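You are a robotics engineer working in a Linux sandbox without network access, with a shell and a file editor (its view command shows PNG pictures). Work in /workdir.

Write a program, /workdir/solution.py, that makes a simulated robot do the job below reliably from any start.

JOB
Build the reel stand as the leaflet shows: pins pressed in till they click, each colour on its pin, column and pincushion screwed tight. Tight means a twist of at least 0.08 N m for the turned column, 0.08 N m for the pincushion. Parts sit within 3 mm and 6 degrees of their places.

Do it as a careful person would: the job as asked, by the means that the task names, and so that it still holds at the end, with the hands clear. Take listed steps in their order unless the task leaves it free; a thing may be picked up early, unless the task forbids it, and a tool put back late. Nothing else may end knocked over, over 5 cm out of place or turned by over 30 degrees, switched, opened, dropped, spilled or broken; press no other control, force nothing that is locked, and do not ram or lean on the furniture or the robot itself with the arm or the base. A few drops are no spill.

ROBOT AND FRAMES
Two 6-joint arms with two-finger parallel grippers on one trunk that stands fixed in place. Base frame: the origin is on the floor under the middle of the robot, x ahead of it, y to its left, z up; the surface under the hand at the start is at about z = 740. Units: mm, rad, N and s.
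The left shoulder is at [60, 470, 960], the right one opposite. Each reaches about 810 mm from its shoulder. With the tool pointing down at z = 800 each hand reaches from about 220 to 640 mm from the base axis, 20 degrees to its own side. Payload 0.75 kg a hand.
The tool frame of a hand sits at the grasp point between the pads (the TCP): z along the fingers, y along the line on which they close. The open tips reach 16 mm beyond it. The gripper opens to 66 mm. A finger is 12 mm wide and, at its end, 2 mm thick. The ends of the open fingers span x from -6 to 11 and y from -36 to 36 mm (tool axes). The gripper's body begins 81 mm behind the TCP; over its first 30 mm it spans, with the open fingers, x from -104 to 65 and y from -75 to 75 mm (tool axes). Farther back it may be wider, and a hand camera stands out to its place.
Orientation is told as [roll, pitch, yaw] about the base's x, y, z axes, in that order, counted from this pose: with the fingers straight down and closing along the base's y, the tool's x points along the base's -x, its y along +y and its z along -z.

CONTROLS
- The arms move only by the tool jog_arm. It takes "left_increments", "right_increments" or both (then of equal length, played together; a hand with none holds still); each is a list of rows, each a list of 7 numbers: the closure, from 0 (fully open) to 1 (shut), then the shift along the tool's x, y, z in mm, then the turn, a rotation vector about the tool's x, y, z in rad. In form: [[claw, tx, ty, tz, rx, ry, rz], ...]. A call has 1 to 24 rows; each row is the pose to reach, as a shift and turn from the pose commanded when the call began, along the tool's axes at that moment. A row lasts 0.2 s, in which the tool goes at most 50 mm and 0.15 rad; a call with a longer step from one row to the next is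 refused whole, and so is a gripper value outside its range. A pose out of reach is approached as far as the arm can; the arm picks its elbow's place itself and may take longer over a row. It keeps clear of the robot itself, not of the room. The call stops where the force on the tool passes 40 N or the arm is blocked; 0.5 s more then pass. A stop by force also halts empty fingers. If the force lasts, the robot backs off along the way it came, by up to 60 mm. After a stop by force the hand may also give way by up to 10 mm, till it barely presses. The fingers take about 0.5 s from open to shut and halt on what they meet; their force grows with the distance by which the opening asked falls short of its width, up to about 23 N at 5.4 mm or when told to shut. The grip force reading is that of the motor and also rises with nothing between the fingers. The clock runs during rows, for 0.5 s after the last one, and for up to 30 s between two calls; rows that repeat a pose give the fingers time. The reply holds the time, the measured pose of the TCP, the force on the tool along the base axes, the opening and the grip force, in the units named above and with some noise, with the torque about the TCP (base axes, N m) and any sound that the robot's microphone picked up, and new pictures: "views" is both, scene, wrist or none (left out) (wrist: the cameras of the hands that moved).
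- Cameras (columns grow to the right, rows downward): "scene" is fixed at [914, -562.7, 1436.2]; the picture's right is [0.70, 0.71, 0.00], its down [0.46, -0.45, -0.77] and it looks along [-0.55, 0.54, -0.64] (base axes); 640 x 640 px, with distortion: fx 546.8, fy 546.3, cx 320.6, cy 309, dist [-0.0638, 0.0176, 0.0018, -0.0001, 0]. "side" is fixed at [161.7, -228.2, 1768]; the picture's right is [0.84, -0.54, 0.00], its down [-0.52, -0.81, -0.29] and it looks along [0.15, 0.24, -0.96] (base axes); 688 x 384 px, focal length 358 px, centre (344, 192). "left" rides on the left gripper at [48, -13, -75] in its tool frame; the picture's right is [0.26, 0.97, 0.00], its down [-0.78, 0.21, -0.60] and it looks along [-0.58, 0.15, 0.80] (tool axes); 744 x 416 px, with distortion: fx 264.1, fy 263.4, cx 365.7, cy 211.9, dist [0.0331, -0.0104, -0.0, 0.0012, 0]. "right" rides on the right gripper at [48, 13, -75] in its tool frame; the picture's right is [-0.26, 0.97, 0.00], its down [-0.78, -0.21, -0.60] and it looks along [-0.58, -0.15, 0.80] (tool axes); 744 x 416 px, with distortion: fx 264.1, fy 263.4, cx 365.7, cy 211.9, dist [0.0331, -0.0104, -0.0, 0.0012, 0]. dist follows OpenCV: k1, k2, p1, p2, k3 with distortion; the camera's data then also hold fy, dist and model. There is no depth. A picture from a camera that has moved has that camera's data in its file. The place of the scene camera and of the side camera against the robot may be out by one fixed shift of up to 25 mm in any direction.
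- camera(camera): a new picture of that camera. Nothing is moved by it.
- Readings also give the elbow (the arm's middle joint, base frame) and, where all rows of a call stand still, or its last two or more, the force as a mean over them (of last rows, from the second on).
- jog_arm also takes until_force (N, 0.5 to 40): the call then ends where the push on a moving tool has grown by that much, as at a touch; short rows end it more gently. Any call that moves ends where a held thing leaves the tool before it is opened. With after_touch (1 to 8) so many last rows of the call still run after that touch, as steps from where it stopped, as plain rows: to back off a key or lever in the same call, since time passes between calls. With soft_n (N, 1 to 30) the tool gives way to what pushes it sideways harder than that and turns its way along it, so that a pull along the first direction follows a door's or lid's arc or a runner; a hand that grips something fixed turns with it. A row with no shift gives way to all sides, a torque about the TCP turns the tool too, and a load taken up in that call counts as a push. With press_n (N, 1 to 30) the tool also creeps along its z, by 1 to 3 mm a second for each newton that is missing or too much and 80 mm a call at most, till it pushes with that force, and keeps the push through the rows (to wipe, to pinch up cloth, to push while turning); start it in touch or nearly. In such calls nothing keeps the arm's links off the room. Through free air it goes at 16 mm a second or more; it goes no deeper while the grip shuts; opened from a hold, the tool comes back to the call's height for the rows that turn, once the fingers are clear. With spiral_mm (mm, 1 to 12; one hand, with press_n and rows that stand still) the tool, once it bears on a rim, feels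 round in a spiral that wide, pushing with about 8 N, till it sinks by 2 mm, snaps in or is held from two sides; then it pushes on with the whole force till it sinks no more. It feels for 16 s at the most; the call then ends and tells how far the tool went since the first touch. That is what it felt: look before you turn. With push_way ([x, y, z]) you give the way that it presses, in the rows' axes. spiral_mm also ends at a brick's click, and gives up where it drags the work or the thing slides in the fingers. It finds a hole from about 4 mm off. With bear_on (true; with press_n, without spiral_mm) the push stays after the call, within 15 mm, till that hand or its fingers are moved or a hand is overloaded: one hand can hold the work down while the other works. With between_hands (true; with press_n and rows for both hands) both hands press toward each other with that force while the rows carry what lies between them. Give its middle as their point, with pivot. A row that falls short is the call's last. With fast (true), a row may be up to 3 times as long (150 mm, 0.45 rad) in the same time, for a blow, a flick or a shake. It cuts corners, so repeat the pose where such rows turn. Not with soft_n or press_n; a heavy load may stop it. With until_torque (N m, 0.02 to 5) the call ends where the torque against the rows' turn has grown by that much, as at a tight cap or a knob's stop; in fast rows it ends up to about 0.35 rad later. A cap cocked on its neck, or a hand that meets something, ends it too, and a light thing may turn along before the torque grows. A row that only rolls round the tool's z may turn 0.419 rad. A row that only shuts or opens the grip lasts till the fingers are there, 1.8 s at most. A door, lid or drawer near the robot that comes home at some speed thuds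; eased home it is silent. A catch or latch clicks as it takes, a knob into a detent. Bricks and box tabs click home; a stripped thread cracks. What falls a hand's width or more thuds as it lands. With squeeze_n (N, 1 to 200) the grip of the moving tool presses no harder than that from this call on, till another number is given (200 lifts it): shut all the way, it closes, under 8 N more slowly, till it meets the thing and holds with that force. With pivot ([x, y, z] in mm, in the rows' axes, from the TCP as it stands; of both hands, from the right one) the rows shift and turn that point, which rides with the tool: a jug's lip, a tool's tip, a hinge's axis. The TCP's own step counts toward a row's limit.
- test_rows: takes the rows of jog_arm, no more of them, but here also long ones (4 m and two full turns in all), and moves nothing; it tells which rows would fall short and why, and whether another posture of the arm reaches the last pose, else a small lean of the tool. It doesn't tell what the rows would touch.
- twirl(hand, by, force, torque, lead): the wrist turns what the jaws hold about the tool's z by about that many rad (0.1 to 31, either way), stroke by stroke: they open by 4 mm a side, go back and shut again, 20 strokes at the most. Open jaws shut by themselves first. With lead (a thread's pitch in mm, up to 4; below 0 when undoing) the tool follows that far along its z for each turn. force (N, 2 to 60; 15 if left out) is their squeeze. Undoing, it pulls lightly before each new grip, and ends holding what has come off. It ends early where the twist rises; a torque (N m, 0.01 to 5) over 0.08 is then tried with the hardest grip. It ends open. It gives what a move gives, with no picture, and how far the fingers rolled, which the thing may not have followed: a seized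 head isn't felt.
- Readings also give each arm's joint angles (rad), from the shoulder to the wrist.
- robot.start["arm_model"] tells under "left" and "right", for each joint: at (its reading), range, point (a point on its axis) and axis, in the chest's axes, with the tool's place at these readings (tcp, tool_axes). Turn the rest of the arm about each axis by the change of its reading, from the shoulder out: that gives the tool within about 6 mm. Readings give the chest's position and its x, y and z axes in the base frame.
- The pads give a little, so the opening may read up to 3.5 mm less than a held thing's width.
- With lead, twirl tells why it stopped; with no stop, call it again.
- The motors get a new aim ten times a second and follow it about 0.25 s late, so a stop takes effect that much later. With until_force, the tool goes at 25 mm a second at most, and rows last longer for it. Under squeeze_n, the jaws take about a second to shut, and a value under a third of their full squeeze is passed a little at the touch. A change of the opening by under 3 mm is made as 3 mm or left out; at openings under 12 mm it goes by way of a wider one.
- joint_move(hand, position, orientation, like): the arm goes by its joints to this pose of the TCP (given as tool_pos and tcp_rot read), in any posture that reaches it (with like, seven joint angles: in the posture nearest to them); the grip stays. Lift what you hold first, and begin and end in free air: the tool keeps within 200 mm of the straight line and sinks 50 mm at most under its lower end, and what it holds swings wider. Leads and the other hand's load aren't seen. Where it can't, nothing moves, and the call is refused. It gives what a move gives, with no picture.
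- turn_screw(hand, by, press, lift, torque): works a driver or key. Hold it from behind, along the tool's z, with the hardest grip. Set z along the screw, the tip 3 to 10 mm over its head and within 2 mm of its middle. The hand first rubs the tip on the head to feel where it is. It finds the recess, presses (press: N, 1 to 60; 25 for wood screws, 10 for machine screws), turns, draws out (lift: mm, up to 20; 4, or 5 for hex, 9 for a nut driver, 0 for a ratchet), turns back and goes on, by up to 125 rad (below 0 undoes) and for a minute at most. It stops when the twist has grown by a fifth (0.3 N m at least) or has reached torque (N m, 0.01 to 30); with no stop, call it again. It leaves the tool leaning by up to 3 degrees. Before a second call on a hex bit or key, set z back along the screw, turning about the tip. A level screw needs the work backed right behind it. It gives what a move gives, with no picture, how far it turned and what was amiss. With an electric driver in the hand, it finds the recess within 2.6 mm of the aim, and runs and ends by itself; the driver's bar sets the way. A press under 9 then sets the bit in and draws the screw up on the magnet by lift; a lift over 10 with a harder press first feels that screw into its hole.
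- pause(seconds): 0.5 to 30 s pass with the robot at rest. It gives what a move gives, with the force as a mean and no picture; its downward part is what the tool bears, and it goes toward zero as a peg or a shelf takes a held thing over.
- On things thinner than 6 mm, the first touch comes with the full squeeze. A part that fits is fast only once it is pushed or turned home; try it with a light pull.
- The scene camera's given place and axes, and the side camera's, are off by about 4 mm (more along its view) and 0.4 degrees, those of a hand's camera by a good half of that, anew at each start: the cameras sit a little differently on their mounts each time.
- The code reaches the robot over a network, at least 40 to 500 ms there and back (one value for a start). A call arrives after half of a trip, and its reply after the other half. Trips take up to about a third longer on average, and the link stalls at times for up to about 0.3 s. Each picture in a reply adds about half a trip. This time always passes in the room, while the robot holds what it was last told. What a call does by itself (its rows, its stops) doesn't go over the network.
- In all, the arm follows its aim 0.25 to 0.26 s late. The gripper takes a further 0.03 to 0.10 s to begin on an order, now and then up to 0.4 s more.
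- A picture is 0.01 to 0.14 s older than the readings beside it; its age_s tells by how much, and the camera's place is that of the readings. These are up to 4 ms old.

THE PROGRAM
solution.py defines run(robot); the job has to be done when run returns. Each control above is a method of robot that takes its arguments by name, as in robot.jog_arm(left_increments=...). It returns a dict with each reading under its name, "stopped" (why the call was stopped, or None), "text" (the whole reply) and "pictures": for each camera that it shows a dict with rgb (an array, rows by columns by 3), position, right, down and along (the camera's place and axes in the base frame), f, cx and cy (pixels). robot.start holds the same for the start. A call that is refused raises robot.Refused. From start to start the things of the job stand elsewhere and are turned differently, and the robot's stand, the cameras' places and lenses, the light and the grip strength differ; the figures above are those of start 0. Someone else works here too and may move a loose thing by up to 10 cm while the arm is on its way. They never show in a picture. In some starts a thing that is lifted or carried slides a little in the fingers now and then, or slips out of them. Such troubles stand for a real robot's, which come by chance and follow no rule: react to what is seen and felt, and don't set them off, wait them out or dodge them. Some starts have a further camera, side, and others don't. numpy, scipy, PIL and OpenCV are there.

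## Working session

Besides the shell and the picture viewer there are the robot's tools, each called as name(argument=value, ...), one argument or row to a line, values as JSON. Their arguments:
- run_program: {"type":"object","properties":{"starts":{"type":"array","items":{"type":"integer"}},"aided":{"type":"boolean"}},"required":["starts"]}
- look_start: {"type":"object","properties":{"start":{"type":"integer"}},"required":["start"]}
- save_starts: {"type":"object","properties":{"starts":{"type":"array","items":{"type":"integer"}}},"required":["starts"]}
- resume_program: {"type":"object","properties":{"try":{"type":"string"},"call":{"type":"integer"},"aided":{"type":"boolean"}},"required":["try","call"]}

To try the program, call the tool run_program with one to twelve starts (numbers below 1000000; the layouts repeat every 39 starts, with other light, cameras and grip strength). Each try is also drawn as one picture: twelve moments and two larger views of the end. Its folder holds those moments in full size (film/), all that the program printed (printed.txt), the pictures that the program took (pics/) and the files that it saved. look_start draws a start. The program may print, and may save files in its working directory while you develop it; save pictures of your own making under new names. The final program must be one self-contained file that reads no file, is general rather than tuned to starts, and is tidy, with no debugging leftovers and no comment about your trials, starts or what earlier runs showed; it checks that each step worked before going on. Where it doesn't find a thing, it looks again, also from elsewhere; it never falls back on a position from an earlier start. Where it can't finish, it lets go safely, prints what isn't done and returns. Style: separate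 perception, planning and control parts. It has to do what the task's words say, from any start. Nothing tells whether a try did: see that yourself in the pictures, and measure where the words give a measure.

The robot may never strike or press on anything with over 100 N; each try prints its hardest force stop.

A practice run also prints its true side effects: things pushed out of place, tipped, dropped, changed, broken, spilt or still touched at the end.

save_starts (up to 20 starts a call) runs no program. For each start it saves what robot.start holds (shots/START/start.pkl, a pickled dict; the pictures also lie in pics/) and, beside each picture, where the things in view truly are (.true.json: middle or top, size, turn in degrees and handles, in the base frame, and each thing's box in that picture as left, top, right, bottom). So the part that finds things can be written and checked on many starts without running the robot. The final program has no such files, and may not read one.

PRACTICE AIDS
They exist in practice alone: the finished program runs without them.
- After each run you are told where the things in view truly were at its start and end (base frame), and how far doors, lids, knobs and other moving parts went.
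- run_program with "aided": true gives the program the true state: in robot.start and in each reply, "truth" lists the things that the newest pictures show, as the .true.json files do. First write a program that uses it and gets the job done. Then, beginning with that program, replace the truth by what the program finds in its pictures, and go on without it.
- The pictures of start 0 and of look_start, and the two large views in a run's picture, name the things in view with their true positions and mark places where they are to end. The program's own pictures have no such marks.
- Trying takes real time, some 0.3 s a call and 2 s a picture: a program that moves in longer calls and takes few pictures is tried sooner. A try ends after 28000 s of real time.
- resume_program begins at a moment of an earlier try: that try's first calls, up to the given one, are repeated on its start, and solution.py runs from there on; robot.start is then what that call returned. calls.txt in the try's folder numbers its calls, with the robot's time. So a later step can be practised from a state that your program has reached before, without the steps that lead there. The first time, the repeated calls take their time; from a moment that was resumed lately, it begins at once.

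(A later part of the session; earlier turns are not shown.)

```bash
cd /workdir; cat src/f_job.py
```

```text
# ====================================================================================== THE JOB

TRIES_AT_A_HOLE, TRIES_AT_A_STEP = 8, 8
TIGHT = .17                     # N m: the twist that is asked for, on top of the joints' own friction
SCREW_GRIP = 700.               # N mm: squeeze times width, so that the pads slip before a thread strips
ANY_SQUEEZE = 200.
SLIP_PER_SQUEEZE = .67          # how hard a held pin can be pushed, for each newton of the grip
NOTCH = 2.5                     # the opening at which a pin's top does not pass between the fingertips


class Handler:
    """Finds, picks up and puts down the parts.

    places tells where those sit that are not simply loose, and done holds the names of the finished steps.
    """

    def __init__(self, robot):
        self.robot, self.scene = robot, Scene()
        self.places, self.brought, self.done = {}, set(), set()
        self.arms, self.busy, self.fixed_camera, self.pictures, self.eyes = [], None, None, [], []
        self.lay_out()

    def lay_out(self):
        """The pins' holders, and the places that the leaflet gives the pins and the other parts."""
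        scene, base, tier = self.scene, self.scene.base, self.scene.tier
        self.holders = [Place(scene.board, shift(*at), HOLDER_TOP, 1.1) for at in HOLDERS]
        self.sockets = {colour: Place(base, shift(*socket_at(corner), PIN_SEAT), BOSS_TOP - PIN_SEAT, 1.,
                                      name=f'pin for the {colour} reel') for colour, corner in LARGE_REELS.items()}
        rod, pin_top = scene.column.height - SHOULDER_OF_COLUMN, PIN_SEAT + scene.pins[0].height
        self.goals = {
            scene.column: Place(base, shift(z=COLUMN_SEAT), STUD_TOP - COLUMN_SEAT, 1.2, screwed=True),
            tier: Place(base, shift(z=TIER_SEAT), rod, 1.5),
            scene.thimble: Place(tier, shift(*peg_at(THIMBLE_CORNER), TIER_TOP + 1), WOODEN_PEG_TOP - TIER_TOP, 2.),
            scene.cushion: Place(base, shift(z=TIER_SEAT + HUB_TOP), rod - HUB_TOP, 1.5, screwed=True)}
        for colour, corner in LARGE_REELS.items():
            seat = shift(*socket_at(corner), BOSS_TOP)
            self.goals[scene.reels[colour]] = Place(base, seat, pin_top - BOSS_TOP, 1.5, slides=3.2)
        for colour, corner in SMALL_REELS.items():
            seat = shift(*peg_at(corner), TIER_TOP)
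            self.goals[scene.reels[colour]] = Place(tier, seat, BRASS_PEG_TOP - TIER_TOP, 1.3, slides=7.5)

    # ----- keeping track

    def empty_holes(self):
        return [place for place in [*self.holders, *self.sockets.values()] if place not in self.places.values()]

    def note_in(self, part, place):
        self.places[part] = place
        if place.holder is not self.scene.board:
            self.scene.holders[part] = place.holder

    def note_out(self, part):
        self.scene.holders.pop(part, None)
        self.done.discard(part.name)
        if part in self.places:
            self.done.discard(self.places.pop(part).name)

    def lose(self, part):
        part.hint, part.T = part.T, None
        self.note_out(part)

    def hear(self, sound, where):
        """A socket takes its pin with a snap and lets go of it with a pop."""
        socket = min(self.sockets.values(), key=lambda socket: norm(socket.T[:3, 3] - where))
        if sound == 'pop':
            self.done.discard(socket.name)
        else:
            self.done.add(socket.name)

    # ----- moving about

    def obstacles(self, *but):
        missing = [part for part in self.scene.parts if part.T is None and part.hint is not None]
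        return np.vstack([surface(self.scene.known(*but))] + [carry(part.hint, part.skin) for part in missing])

    def travel(self, arm, q, opening=None, look=True):
        """Takes the arm to a posture, once the other one is out of the way."""
        if self.busy is not arm:
            self.park()
        self.busy = arm
        if not np.isfinite(q).all():
            raise Trouble(f'the {arm.name} arm cannot reach there')
        load = arm.load and envelope(arm.load, arm.in_hand)
        corners = plan_path(arm, q, max(arm.opening, opening or 0), self.obstacles(arm.load), load)
        if opening is not None:
            arm.claw = 1 - opening / FULL_OPENING
        arm.travel(corners, look)

    def travel_to(self, arm, tool, opening=None):
        self.travel(arm, arm.calibration.joints(tool), opening)

    def park(self):
        if self.busy:
            self.travel(self.busy, self.busy.parked, look=False)
        self.busy = None

    # ----- finding the parts

    def overview(self):
        return Picture(self.robot.camera(camera='scene')['pictures']['scene'])

    def find_stand(self):
        """Finds the mat with the stand's base, measures the hand cameras' mounts and parks the arms."""
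        picture = self.overview()
        board, quality = find_board(picture, self.scene.known())
        if quality < .25:
            raise Trouble('the mat is not to be made out')
        self.fixed_camera = picture.T
        self.arms = self.arms or [Arm(self.robot, name, board, self.hear) for name in ('left', 'right')]
        for arm in self.arms:
            picture = Picture(self.robot.start['pictures'][arm.name])
            arm.calibration.mount, _ = measure_mount(picture, arm.calibration.mount, arm.opening)
            arm.set_posture(arm.parked)

    def view(self, target, distance, arms=None, avoid=()):
        """Takes a picture of the target with the hand that does it most easily."""
        plans = [(*plan_view(arm, np.array(target, float), distance, self.obstacles(), avoid), arm)
                 for arm in arms or self.arms]
        cost, q, arm = min(plans, key=lambda plan: plan[0] + .7 * (plan[2] is not self.busy))
        if np.isfinite(cost):
            self.travel(arm, q, FULL_OPENING)
            self.pictures.append(self.scene.see(arm)[0])

    def survey(self):
        """Looks all over the mat with the fixed camera and with both hands, from new places each time."""
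        self.park()
        self.pictures = [self.overview()]
        self.pictures[0].T = self.fixed_camera
        self.pictures[0].balance(self.scene.known())
        for arm in self.arms:
            for x, y, distance in ((-40, 60, 290), (-130, 130, 250), (-130, 310, 250), (20, 260, 270)):
                self.view((x, -arm.side * y, 0), distance, [arm], self.eyes)
        self.eyes = [picture.eye for picture in self.pictures]

    def seats(self, part):
        """The places made for a missing part that it may be in by now, or stuck on."""
        if part.slim or part not in self.brought:
            return self.empty_holes() if part.slim else []
        goal = self.goals[part]
        return [goal] + [goal.stuck_at(T) for T in askew(goal.T, goal.entry) if goal.slides]

    def find(self, part):
        """Searches the pictures at hand for a missing part: in the places made for it, then all over."""
        others, options = self.scene.known(part), []
        for seat in self.seats(part):
            part.T = seat.T
            options.append((agreement(part, self.pictures, others), seat))
        share, seat = max(options, key=lambda option: option[0], default=(0, None))
        if share > .27:
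            part.T = seat.T
            self.note_in(part, seat)
        else:
            share, T = search(part, self.pictures, others)
            part.T, part.hint = T if share > .29 else None, T if share > .12 else part.hint

    def look_round(self, part):
        """Looks for a missing part from several sides of where it is suspected."""
        spot, self.pictures = carry(part.hint, UP * part.height / 2) * (1, 1, .5), []
        for distance in (270, 220, 300):
            if part.T is None:
                self.view(spot, distance, avoid=[picture.eye for picture in self.pictures])
                if len(self.pictures) > 1:
                    self.find(part)

    def locate(self, part):
        """Makes sure that it is known where the part is."""
        if part.T is None and part.hint is not None:
            self.look_round(part)
        if part.T is None:
            self.survey()
            self.find(part)
        if part.T is None:
            raise Trouble(f'the {part.name} is nowhere to be seen')

    def find_parts(self):
        """Finds the leaflet's easel and as many parts as can be seen; the others are looked for in their turn."""
        self.survey()
        self.scene.easel.T = find_easel(self.pictures)
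        for part in self.scene.parts:
            if part.T is None:
                self.find(part)
        for part in self.scene.parts:
            if part.T is None and part.hint is not None:
                self.look_round(part)

    def sight(self, arm, part, cov=None):
        """Measures a part in the hand's newest picture, which it gives. The part is lost if it is not
        where it should be. A pin in a hole can only stand upright there."""
        if part.slim and part in self.places:
            picture, edges_agree = self.scene.see(arm)[0], False
            part.T = self.places[part].T
        else:
            picture, result = self.scene.see(arm, {part: part.cov + spread(.3, .005) if cov is None else cov})
            edges_agree = result.counts[part] < 8 or result.qualities[part] > .25
        share = None if edges_agree else support(picture, part, self.scene.known(part))
        if share is not None and share < .2:
            self.lose(part)
            raise Trouble(f'the {part.name} is not where it was')
        return picture

    # ----- picking up

    def reach_for(self, part, hop, tolerance):
        """Brings the hand up to the part and measures it; tells whether it lies as was planned for, with
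        its turn within the tolerance."""
        self.travel_to(hop.arm, hop.pick @ shift(z=-BACK_OFF), opening_for(part))
        if part in self.places:
            self.sight(hop.arm, part, spread(.3, (.02, .02, .01)) if abs(part.T[2, 2]) > .99 else spread(1.5, .12))
            return True
        picture, others, expected = self.scene.see(hop.arm)[0], self.scene.known(part), part.T
        spot = part.middle * (1, 1, 0)
        witnesses = clearest(self.pictures, part, spot, others) if part.shiny else []
        share, part.T, cov = settle(part, picture, others, spot, witnesses)
        if share < (.12 if part.slim else .27):
            part.T = expected
            self.lose(part)
            raise Trouble(f'the {part.name} is not where it was')
        self.sight(hop.arm, part, cov)
        change = twist_between(hop.seen_at, nearest_equal(part, part.T, hop.seen_at))
        return norm(change[:3]) < 12 and norm(change[3:]) < tolerance

    @staticmethod
    def close_in(arm, tool_for, measure, tolerance=(1.5, 1., 1.5)):
        """Brings the open fingers round a part. tool_for() gives the pose for that as now believed, and
        measure() takes in a new picture."""
        for _ in range(4):
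            tool = tool_for()
            if (np.abs(carry(inv(arm.tool) @ tool, PAD) - PAD) < tolerance).all():
                break
            arm.approach(tool, -14 * tool[:3, 2], look=True)
            measure()

    @staticmethod
    def grips(arm, part):
        return max(part.grip_width - 7, 2.5) < arm.opening < part.grip_width + 3

    def measure_grip(self, arm, part, reference):
        """The pose in the hand of a part that the fingers have just centred between them."""
        if part.slim:
            self.scene.see(arm)
        held = inv(arm.tool) @ nearest_equal(part, part.T, reference)
        middle = carry(held, UP * part.grip_height) * (1, 0, 1)
        held = pose(aligned(held, unit(held[:3, 2] * (1, 0, 1)))[:3, :3], middle) @ shift(z=-part.grip_height)
        if part.slim:
            return held
        part.T, across = arm.tool @ held, unit(arm.tool[:3, 1] * (1, 1, 0))
        play = spread((.6, .4, .15), (.01, .008, .01), np.c_[np.cross(across, UP), across, UP])
        return inv(self.scene.see(arm, {part: play})[0].fingers.T) @ part.T

    def pick(self, part, hop):
        arm, grip, place = hop.arm, inv(hop.seen_at) @ hop.pick, self.places.get(part)
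        self.close_in(arm, lambda: off_the_floor(nearest_equal(part, part.T, hop.seen_at) @ grip, opening_for(part)),
                      partial(self.sight, arm, part))
        arm.hold(0., look=True, squeeze_n=ANY_SQUEEZE)
        if not self.grips(arm, part):
            self.lose(part)
            raise Trouble(f'the fingers missed the {part.name}')
        self.note_out(part)
        arm.in_hand = self.measure_grip(arm, part, hop.seen_at)
        arm.load, arm.wanted = part, arm.q
        arm.glide(shift(z=place.entry + 3 if place else 6) @ arm.tool, pace=4)
        arm.glide(shift(z=36) @ arm.wanted_tool, look=True)
        self.see_load(arm)

    # ----- putting down

    def see_load(self, arm, touched=False):
        """Takes in the hand's newest picture, and how the load now sits in the fingers."""
        if not self.grips(arm, arm.load):
            raise Trouble(f'the {arm.load.name} slipped out')
        picture, _ = self.scene.see(arm)
        track_load(picture, self.scene.known(), arm.load, touched)
        arm.in_hand = inv(picture.fingers.T) @ arm.load.T

    @staticmethod
    def miss(arm, place):
        """How far the load's underside is from its seat."""
        return (arm.tool @ arm.in_hand)[:3, 3] - place.T[:3, 3]

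    @staticmethod
    def tool_over(arm, place, offset):
        """The tool pose, nearest to the present one, that has the load at this offset from its entry."""
        T = shift(*offset + UP * place.entry) @ place.T
        return nearest_equal(arm.load, T, arm.tool @ arm.in_hand) @ inv(arm.in_hand)

    def plan_put(self, arm, place):
        return Station(arm.load, place, [arm], self.obstacles(arm.load), .3, arm.in_hand).check().best()

    def line_up(self, arm, place, offset):
        """Brings the load to just over its place, aside by the offset."""
        for k in range(5):
            arm.approach(self.tool_over(arm, place, offset + 3 * UP), 13 * UP, look=k == 0)
            if k == 0:
                self.see_load(arm)
            if norm((self.miss(arm, place) - offset)[:2]) < .55 * place.capture ** .7 * max(1, k - 1):
                break

    def sink(self, arm, place):
        """Lowers the load till something bears it, or till it can slide down the rest of the way; gives
        how far from its seat it then is. A little rubbing stops only a pin, and only before it has entered."""
        while True:
            before = self.miss(arm, place)
            free_run = 4 < before[2] < place.entry - 4.5 and not place.screwed and arm.lag < 2
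            step = np.clip(before[2] - 2.5, 3, 9) if free_run else 3
            if place.slides:
                step = np.clip(before[2] - place.entry + place.depth, 1.5, 3)
            borne = arm.lower(step, expected=before[2] < 1.5)
            height = self.miss(arm, place)[2]
            rubs = arm.lag < 5.5 and height > place.inside and (height < place.entry - 2 or not arm.load.slim)
< truncated lines 310-344 >
...and backs away from it."""
        arm.relax(opening_for(part))
        arm.glide(arm.wanted_tool @ shift(z=-BACK_OFF), look=True)

    def relays(self, part, also_lying):
        """The places where a part can wait for another grip."""
        holes = self.empty_holes() if part.slim else []
        return free_spots(part, self.scene.board, self.obstacles(part), also_lying) + holes

    def plan(self, part, goal):
        start = self.places.get(part, Place(self.scene.board, part.T))
        relays = [place for place in self.relays(part, abs(part.T[2, 2]) < .5) if place is not goal]
        planner = partial(plan_hop, part, start, goal, relays, self.arms, self.obstacles(part))
        hop = planner(leeway=0.)
        return hop if np.isfinite(hop.cost) else planner(leeway=.2)

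    def bring(self, part, goal):
        """Takes the part to the goal, by as many hops as it needs, and leaves the fingers shut on it."""
        for count in range(7):
            hop = self.plan(part, goal)
            if not np.isfinite(hop.cost):
                self.lose(part)
                raise Trouble(f'no grip brings the {part.name} to its place')
            if self.reach_for(part, hop, .25 + .05 * count):
                self.pick(part, hop)
                hold = self.put(hop.arm, hop.place)
                self.hand_over(hop.arm, hop.place)
                if hop.place is goal:
                    return hold
                self.withdraw(hop.arm, part)
        raise Trouble(f'the {part.name} does not get to its place')

    def recover(self):
        """After trouble: gets the hand free and empty."""
        arm = self.busy
        part = arm.load
        if part and not self.grips(arm, part):
            part.T, arm.load = arm.tool @ arm.in_hand, None
            self.lose(part)
        if not arm.load:
            arm.relax(min(arm.opening + 2 * FINGER_GAP, FULL_OPENING) if arm.claw > .9 else None)
            arm.retreat(-BACK_OFF * arm.tool[:3, 2])
            return
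        arm.retreat(50 * UP)
        relays = sorted(self.relays(part, part.can_lie), key=lambda place: norm(place.T[:3, 3] - arm.tool[:3, 3]))
        for place in sorted(relays, key=lambda place: place.T[2, 2] < .5):
            if np.isfinite(self.plan_put(arm, place).cost):
                self.put(arm, place)
                self.hand_over(arm, place)
                self.withdraw(arm, part)
                return
        self.set_down()

    def set_down(self):
        """The last resort: lowers the load where it is till something bears it, and lets go."""
        arm = self.busy
        while not arm.lower(6):
            pass
        part, arm.load = arm.load, None
        part.T = arm.tool @ arm.in_hand
        self.lose(part)
        self.withdraw(arm, part)


class Builder(Handler):
    """Does the leaflet's steps and checks each of them."""
    tier_tolerance = .03

    def set_in(self, part, goal):
        """Puts a part in its place, lets go and looks whether it sits there."""
        self.locate(part)
        if self.places.get(part) is goal:
            return
        arm = self.bring(part, goal).arm
        if goal.slides:
            arm.hold(opening_for(part))
        self.withdraw(arm, part)
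        picture, _ = self.scene.see(arm)
        if not part.slim and is_perched(picture, self.scene.known(), part, goal.entry):
            self.note_in(part, goal.stuck_at(part.T))
            raise Trouble(f'the {part.name} has not gone down')
        self.sight(arm, part, spread((.2, .2, .5), (.005, .005, .02)))

    def come_over(self, pin, covers, opening, sideways):
        """Brings a hand over a pin, or what sticks out of its covers, and looks at it. Gives the arm, and
        a function for its tool pose with the fingertips at a height over the upright pin's top."""
        socket = self.places[pin]
        hold = plan_press(carry(socket.T, UP * pin.height), self.arms, self.obstacles(pin, *covers), opening, sideways)

        def over(height):
            return pose(hold.tool[:3, :3], carry(socket.T, UP * (pin.height + height))) @ shift(*-FINGERTIPS)

        self.travel_to(hold.arm, over(HEADROOM), opening)
        picture = self.scene.see(hold.arm)[0] if covers else self.sight(hold.arm, pin)
        if not covers and any(arm.troubled for arm in self.arms):
            find_lean(picture, self.scene.known() + [picture.fingers], pin)
        return hold.arm, over

    def push_down(self, arm, socket, most):
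        """Pushes harder and harder till the socket clicks; tells whether the hand kept its footing."""
        for force in np.arange(10, most, 3):
            if socket.name not in self.done and arm.lag > -3.5:
                arm.push(-UP * force)
        return arm.lag > -3.5

    def push_in_grip(self, pin, socket, covers):
        """Takes a pin near its top, sets it upright, and pushes it down as hard as the grip allows."""
        arm, over = self.come_over(pin, covers, opening_for(pin), sideways=False)
        lean, along = carry(pin.T - socket.T, UP * pin.height), np.cross(arm.tool[:3, 1], UP)
        pin.T = socket.T
        self.close_in(arm, partial(over, -3 if covers else -12), partial(self.scene.see, arm))
        arm.hold(0., squeeze_n=ANY_SQUEEZE)
        if self.grips(arm, pin):
            arm.wanted = arm.calibration.joints(shift(*-.8 * along * (along @ lean)) @ arm.tool)
            self.push_down(arm, socket, SLIP_PER_SQUEEZE * arm.squeeze)
        arm.relax(opening_for(pin))
        arm.glide(over(HEADROOM))

    def push_on_top(self, pin, socket, covers):
        """Presses a pin down with the fingertips; tells whether they stayed on it. They are parted a
        little and lean only sideways, so that the pin's top lodges between them instead of skidding off."""
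        arm, over = self.come_over(pin, covers, NOTCH, sideways=True)

        def gap():
            return (arm.tool - over(0))[:3, 3]

        for _ in range(6):
            arm.approach(over(4), 13 * UP)
            if norm(gap()[:2]) < 1:
                while not arm.lower(3, expected=gap()[2] < 2) and gap()[2] > -4:
                    pass
                if abs(gap() @ arm.tool[:3, 1]) < 1.8 and gap()[2] > -4:
                    break
        arm.wanted = arm.q
        bore_it = gap()[2] > -4 and self.push_down(arm, socket, 30)
        arm.relax(opening_for(pin))
        arm.glide(over(HEADROOM))
        return bore_it

    def fit_pin(self, colour):
        """Sets a pin in the socket for this colour and presses it home, also anew under its reel."""
        socket, reel = self.sockets[colour], self.scene.reels[colour]
        for pin in self.scene.pins:
            self.locate(pin)
        if socket in self.empty_holes():
            spare = [pin for pin in self.scene.pins if self.places.get(pin) not in self.sockets.values()]
            self.set_in(min(spare, key=lambda pin: self.plan(pin, socket).cost), socket)
        pin, covers = next(pin for pin, place in self.places.items() if place is socket), [reel] * (reel in self.places)
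        if socket.name not in self.done:
            self.push_in_grip(pin, socket, covers)
        firm = socket.name not in self.done and self.push_on_top(pin, socket, covers)
        if socket.name not in self.done and not (covers and firm):
            raise Trouble('the pin did not click')

    @staticmethod
    def stroke(arm, axis, arc):
        """Turns what the fingers hold clockwise, by arc or till it resists; gives how far that was."""
        start, arm.wanted, pieces = arm.tool, arm.q, int(arc / .8) + 1
        for piece in range(pieces):
            angles = (piece + eased(9)) * arc / pieces
            arm.follow(arm.around(axis, start, -angles, -1 - THREAD_PITCH * angles / (2 * np.pi)))
            if arm.twist > TIGHT:
                break
        return angles[-1]

    def take_hold(self, part, screwed=False):
        """Brings a hand up to a part on the stand's axis, to turn it there; gives the hold and the grip."""
        now = Place(self.scene.base, inv(self.scene.base.T) @ part.T, screwed=screwed)
        hold = Station(part, now, self.arms, self.obstacles(part)).check().best()
        if not np.isfinite(hold.cost):
            raise Trouble(f'no hand can turn the {part.name}')
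        self.travel_to(hold.arm, hold.tool @ shift(z=-BACK_OFF), opening_for(part))
        return hold, inv(now.T) @ hold.tool

    def grip_to_turn(self, arm, part, tool_for, measure):
        self.close_in(arm, tool_for, measure, (2.5, 2, 3))
        arm.hold(0., look=part.keyed, squeeze_n=SCREW_GRIP / part.grip_width)
        if not self.grips(arm, part):
            raise Trouble(f'the fingers missed the {part.name}')

    def screw_on(self, part, goal):
        """Sets a part on its thread and turns it, stroke by stroke, till it is down and tight."""
        self.locate(part)
        if self.places.get(part) is not goal:
            hold = self.bring(part, goal)
            self.stroke(hold.arm, goal.T[:3, 3], hold.arc)
            part.T = shift(z=THREAD_LENGTH) @ goal.T
            self.withdraw(hold.arm, part)

        def note_height(change=0.):
            part.T = shift(z=np.clip((part.T - goal.T)[2, 3] + change, 0, THREAD_LENGTH + 1)) @ goal.T

        def measure(play=.4):
            self.sight(arm, part, spread((.1, .1, play), .002))
            note_height()

        note_height()
        (_, arm, _, arc), grip = self.take_hold(part, screwed=True)
        measure(1.)
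        turned = tight = 0
        while tight < 2 and turned < 2 * np.pi * (THREAD_LENGTH + 1.5) / THREAD_PITCH:
            self.grip_to_turn(arm, part, lambda: part.T @ grip, measure)
            angle = self.stroke(arm, goal.T[:3, 3], arc)
            turned, resists = turned + angle, arm.twist > TIGHT
            note_height(0 if resists else -THREAD_PITCH * angle / (2 * np.pi))
            arm.relax(opening_for(part))
            angles = angle * (eased(int(angle / .11) + 4) - 1)
            arm.follow(arm.around(goal.T[:3, 3], part.T @ grip, angles, 0 * angles), look=True)
            measure()
            tight = tight + 1 if resists and (part.T - goal.T)[2, 3] < 2 else 0
        self.withdraw(arm, part)
        if tight < 2:
            raise Trouble(f'the {part.name} does not get tight')

    def square_tier(self):
        """Turns the tier on the column till its pegs stand as the leaflet shows, making up for what the
        last turn fell short by. The more tries that takes, the more of the allowed error is put up with."""
        scene, tier, shortfall = self.scene, self.scene.tier, 0.
        for _ in range(4):
            if abs(scene.tier_turn) < self.tier_tolerance:
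                return
            self.tier_tolerance = min(self.tier_tolerance + .005, .07)
            (_, arm, _, _), grip = self.take_hold(tier)
            scene.see(arm)
            self.grip_to_turn(arm, tier, lambda: tier.T @ grip, partial(scene.see, arm))
            scene.see(arm)
            start, arm.wanted, angles = arm.tool, arm.q, eased(7) * np.clip(-scene.tier_turn - shortfall, -.5, .5)
            arm.follow(arm.around(tier.T[:3, 3], start, angles, 0 * angles))
            scene.turn_tier(scene.tier_turn + twist_between(start, arm.tool)[5])
            self.withdraw(arm, tier)
            scene.see(arm)
            shortfall = shortfall + .8 * scene.tier_turn if abs(scene.tier_turn) < .15 else 0.
        if abs(scene.tier_turn) > self.tier_tolerance:
            raise Trouble('the upper tier does not stay at its turn')

    def inspect(self, parts):
        """Looks at the stand from several sides, to see that these parts still sit in their places."""
        self.pictures = []
        for _ in range(3):
            self.view(np.mean([part.middle for part in parts], axis=0), 240,
                      avoid=[picture.eye for picture in self.pictures])
        for part in parts:
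            shares = [support(picture, part, self.scene.known(part)) for picture in self.pictures]
            if np.mean([share for share in shares if share is not None] or [1]) < (.1 if part.shiny else .23):
                self.lose(part)
                raise Trouble(f'the {part.name} has left its place')

    def steps(self):
        """What there is to do, by name and in the leaflet's order; of like steps, the farthest come first."""
        scene, goals = self.scene, self.goals
        large, small = (sorted(plan, key=lambda colour: (-plan[colour][0], plan[colour][1]))
                        for plan in (LARGE_REELS, SMALL_REELS))
        lower, upper = [scene.reels[colour] for colour in large], [scene.reels[c] for c in small] + [scene.thimble]

        def fitting(*parts):
            return {part.name: partial(self.screw_on if goals[part].screwed else self.set_in, part, goals[part])
                    for part in parts}

        return {'finding the stand': self.find_stand, 'finding the parts': self.find_parts,
                **{self.sockets[colour].name: partial(self.fit_pin, colour) for colour in large},
                **fitting(scene.column, *lower), 'check of the large reels': partial(self.inspect, lower),
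                **fitting(scene.tier), 'turn of the bare tier': self.square_tier,
                **fitting(*upper), 'check of the loaded tier': partial(self.inspect, upper),
                'turn of the loaded tier': self.square_tier,
                **fitting(scene.cushion), 'check of the whole': partial(self.inspect, lower + upper)}

    def undone(self):
        return [name for name in self.steps() if name not in self.done]

    def attempt(self, name, step, troubled):
        """Does a step, after trouble with the hand freed first; tells whether it worked."""
        try:
            if troubled and self.busy:
                self.recover()
            step()
        except (Trouble, ValueError) as trouble:
            print(f'{name}: {trouble}')
            if self.busy:
                self.busy.troubled.append(self.busy.q)
            return False
        self.done.add(name)
        for arm in self.arms:
            arm.troubled = []
        return True

    def build(self):
        """Always takes the first step that is not done, till none is left or one keeps failing. Then
        takes the hands away."""
        tries, worked = Counter(), True
        while self.undone() and tries[self.undone()[0]] < TRIES_AT_A_STEP:
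            name = self.undone()[0]
            tries[name] += 1
            worked = self.attempt(name, self.steps()[name], not worked)
        for _ in range(3):
            worked = self.attempt('taking the hands away', self.park, not worked)
            if worked:
                return
        if self.busy.load:
            self.attempt('letting go', self.set_down, False)


def run(robot):
    builder = Builder(robot)
    builder.build()
    print('Not done: ' + ', '.join(builder.undone()) if builder.undone() else 'The reel stand is built.')
```

```bash
cd /workdir; sed -n 300,350p src/f_job.py; cat dev/tp.py; cat dev/hp4.py; cat dev/hpc.py
```

```text
        how far from its seat it then is. A little rubbing stops only a pin, and only before it has entered."""
        while True:
            before = self.miss(arm, place)
            free_run = 4 < before[2] < place.entry - 4.5 and not place.screwed and arm.lag < 2
            step = np.clip(before[2] - 2.5, 3, 9) if free_run else 3
            if place.slides:
                step = np.clip(before[2] - place.entry + place.depth, 1.5, 3)
            borne = arm.lower(step, expected=before[2] < 1.5)
            height = self.miss(arm, place)[2]
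            rubs = arm.lag < 5.5 and height > place.inside and (height < place.entry - 2 or not arm.load.slim)
            if borne and not rubs or height < (place.inside if place.slides else -8):
                return np.r_[before[:2], height]

    def put(self, arm, place):
        """Brings the load to its place and feels it into it; gives how it is then held."""
        hold, groping, drift = self.plan_put(arm, place), Groping(place.capture), np.zeros(3)
        if not np.isfinite(hold.cost):
            raise Trouble(f'the {arm.load.name} cannot be put there as it is held')
        self.travel_to(arm, shift(z=place.depth + HEADROOM) @ hold.tool)
        self.see_load(arm)
        if place is self.goals.get(arm.load):
            self.brought.add(arm.load)
        for _ in range(TRIES_AT_A_HOLE):
            offset = groping.next
            self.line_up(arm, place, offset - drift)
            miss = self.sink(arm, place)
            if miss[2] < place.inside and norm((miss - offset)[:2]) < 4.5:
                return hold
            groping.failed_at(miss)
            drift = drift + .5 * np.clip(miss - offset, -2, 2) * (1, 1, 0)
            arm.glide(self.tool_over(arm, place, HEADROOM * UP), look=True, pace=6)
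            self.see_load(arm, touched=True)
        raise Trouble(f'the {arm.load.name} does not go in')

    def hand_over(self, arm, place):
        """Notes that the load now belongs to its place, whatever the fingers do."""
        part, arm.load = arm.load, None
        part.T = arm.tool @ arm.in_hand
        if place.entry:
            part.T = nearest_equal(part, place.T, part.T)
            self.note_in(part, place)

    @staticmethod
    def withdraw(arm, part):
        """Lets go of the part and backs away from it."""
        arm.relax(opening_for(part))
        arm.glide(arm.wanted_tool @ shift(z=-BACK_OFF), look=True)

    def relays(self, part, also_lying):
        """The places where a part can wait for another grip."""
        holes = self.empty_holes() if part.slim else []
P=dict(w=1.3,cap=(.25,.6),jump=.35,ws=.03,wa=1.5,span=1.35,sig=.8)
def track_pin(picture, pin, debug=False):
    pad, across = carry(picture.fingers.T, PAD), picture.fingers.T[:3, 1]
    slides, sways = (grid.reshape(-1, 1) for grid in np.meshgrid(np.arange(-20, 100) * .25, np.arange(-70, 71) * .01))
    turns, pads = Rotation.from_rotvec(sways * across), pad + slides * unit(across * across[2] - UP)
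    logs = np.log(cv2.GaussianBlur(np.maximum(picture.rgb, 0), (0, 0), P['sig']) + 10)
    score, parts = 0, []
    for height, image, cap in ((0, logs[..., 1] - logs[..., 2], P['cap'][0]), (pin.height, -logs[..., 2], P['cap'][1])):
        end = carry(pin.T, UP * height)
        a = np.arange(24) * np.pi / 12
        ring = np.array([(r * np.cos(b), r * np.sin(b), z) for r, z in pin.solids[0].profile if abs(z - height) < 5 for b in a])
        uv = picture.project(carry(pin.T, ring)) - picture.project(end)
        angles = np.arctan2(*(picture.project(end) - picture.project(pin.middle))[::-1]) + np.linspace(-P['span'], P['span'], 11)
        normals = np.c_[np.cos(angles), np.sin(angles)]
        rim = picture.project(pads + turns.apply(end - pad))[:, None] + uv[(uv @ normals.T).argmax(0)]
        step = picture.sample(rim - P['w'] * normals, image) - picture.sample(rim + P['w'] * normals, image)
        parts.append(np.tanh(step / cap).mean(1)); score = score + parts[-1]
    change = np.hypot(slides[:, 0] / 2, sways[:, 0] / .08)
    total = score - P['jump'] * change ** 2 / (1 + change ** 2) - .01 * change
    best = total.argmax()
    pin.T = shift(*pads[best]) @ pose(turns[best].as_matrix()) @ shift(*-pad) @ pin.T
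    return slides[best, 0], sways[best, 0], parts[0][best], parts[1][best], score[change.argmin()]
exec(open('/workdir/dev/hpc.py').read()); exec(open('/workdir/dev/tp.py').read())
for a in sys.argv[1:]: exec(a)
pin=make_pin('p'); R=[]; t0=time.time()
for i,o in enumerate(D):
    p=pic(o); pin.T=o['tool']@o['in_hand']; m0=pin.middle; T0=pin.T
    r=track_pin(p,pin); o['T']=pin.T
    R.append((*r,o['err'][2]+(pin.middle-m0)[2],np.degrees(np.arccos(min(pin.T[2,2],1))),o['true'],o['err'][2],o['tilt']))
R=np.array(R); np.set_printoptions(precision=2); print(time.time()-t0)
pickle.dump((R,[o['T'] for o in D]),open('/workdir/dev/hp4.pkl','wb'))
calm=(abs(R[:,8])<.8)&(R[:,7]<=1)
print('calm',calm.sum(),'slide',np.percentile(R[calm,0],(1,10,50,90,99)),'sway deg',np.degrees(np.percentile(R[calm,1],(1,10,50,90,99))))
print('z err before',np.percentile(R[:,8],(1,10,50,90,99)),'after',np.percentile(R[:,5],(1,10,50,90,99)))
print('tilt err before',np.percentile(R[:,9]-R[:,7],(1,10,50,90,99)),'after',np.percentile(R[:,6]-R[:,7],(1,10,50,90,99)))
print('tip',np.percentile(R[:,2],(1,10,50,90)),'top',np.percentile(R[:,3],(1,10,50,90)))
bad=np.flatnonzero((abs(R[:,5])>1.6)|(abs(R[:,6]-R[:,7])>3)); print(len(bad))
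for i in bad[:40]: print(i,D[i]['run'],D[i]['n'],R[i])
sheet([show(D[i],[D[i]['tool']@D[i]['in_hand'],D[i]['T']],label=f"{i} {R[i,6]:.0f}/{D[i]['true']} {R[i,5]:.1f}") for i in bad[:30]],'/workdir/v/a.png')
exec(open('/workdir/dev/common.py').read())
D=pickle.load(open('/workdir/dev/hp2.pkl','rb'))
def pic(o):
    p=Picture.__new__(Picture); p.f,p.centre,p.rgb=o['f'],o['centre'],o['rgb'].astype(np.float32); p.size=np.array(p.rgb.shape[1::-1]); p.T=o['tool']@o['mount']
    p.blind=np.zeros(p.rgb.shape[:2],bool); p.smooth=p.blurred(.7); p.fingers=make_fingers(o['opening']+1.2,o['tool']); return p
def show(o,Ts,z=2,label=''):
    p=pic(o); im=cv2.resize(np.clip(p.rgb*1.3,0,255).astype(np.uint8)[...,::-1],None,fx=z,fy=z,interpolation=cv2.INTER_CUBIC)
    pin=make_pin('p')
    for T,c in zip(Ts,((0,255,0),(255,0,255),(255,255,0))):
        uv=p.project(carry(T,pin.skin)); ax=p.project(carry(T,[(0,0,0),(0,0,57)])); d=unit(ax[1]-ax[0]); n=d[::-1]*(1,-1)
        for t in ((uv-ax[0])@d).min(),((uv-ax[0])@d).max():
            for s in (-1,1):
                a,b=(ax[0]+d*t+n*s*13)*z+(z-1)/2,(ax[0]+d*t+n*s*20)*z+(z-1)/2
                cv2.line(im,tuple((a*16).astype(int)),tuple((b*16).astype(int)),c,1,cv2.LINE_AA,4)
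    im=im[30*z:250*z,25*z:95*z].copy(); cv2.putText(im,label,(2,12),0,.4,(0,255,255),1); return im
def sheet(ims,path,cols=10):
    ims=[cv2.copyMakeBorder(i,0,max(j.shape[0] for j in ims)-i.shape[0],0,0,0) for i in ims]
    while len(ims)%cols: ims.append(0*ims[0])
    cv2.imwrite(path,np.vstack([np.hstack(ims[i:i+cols]) for i in range(0,len(ims),cols)]))
```

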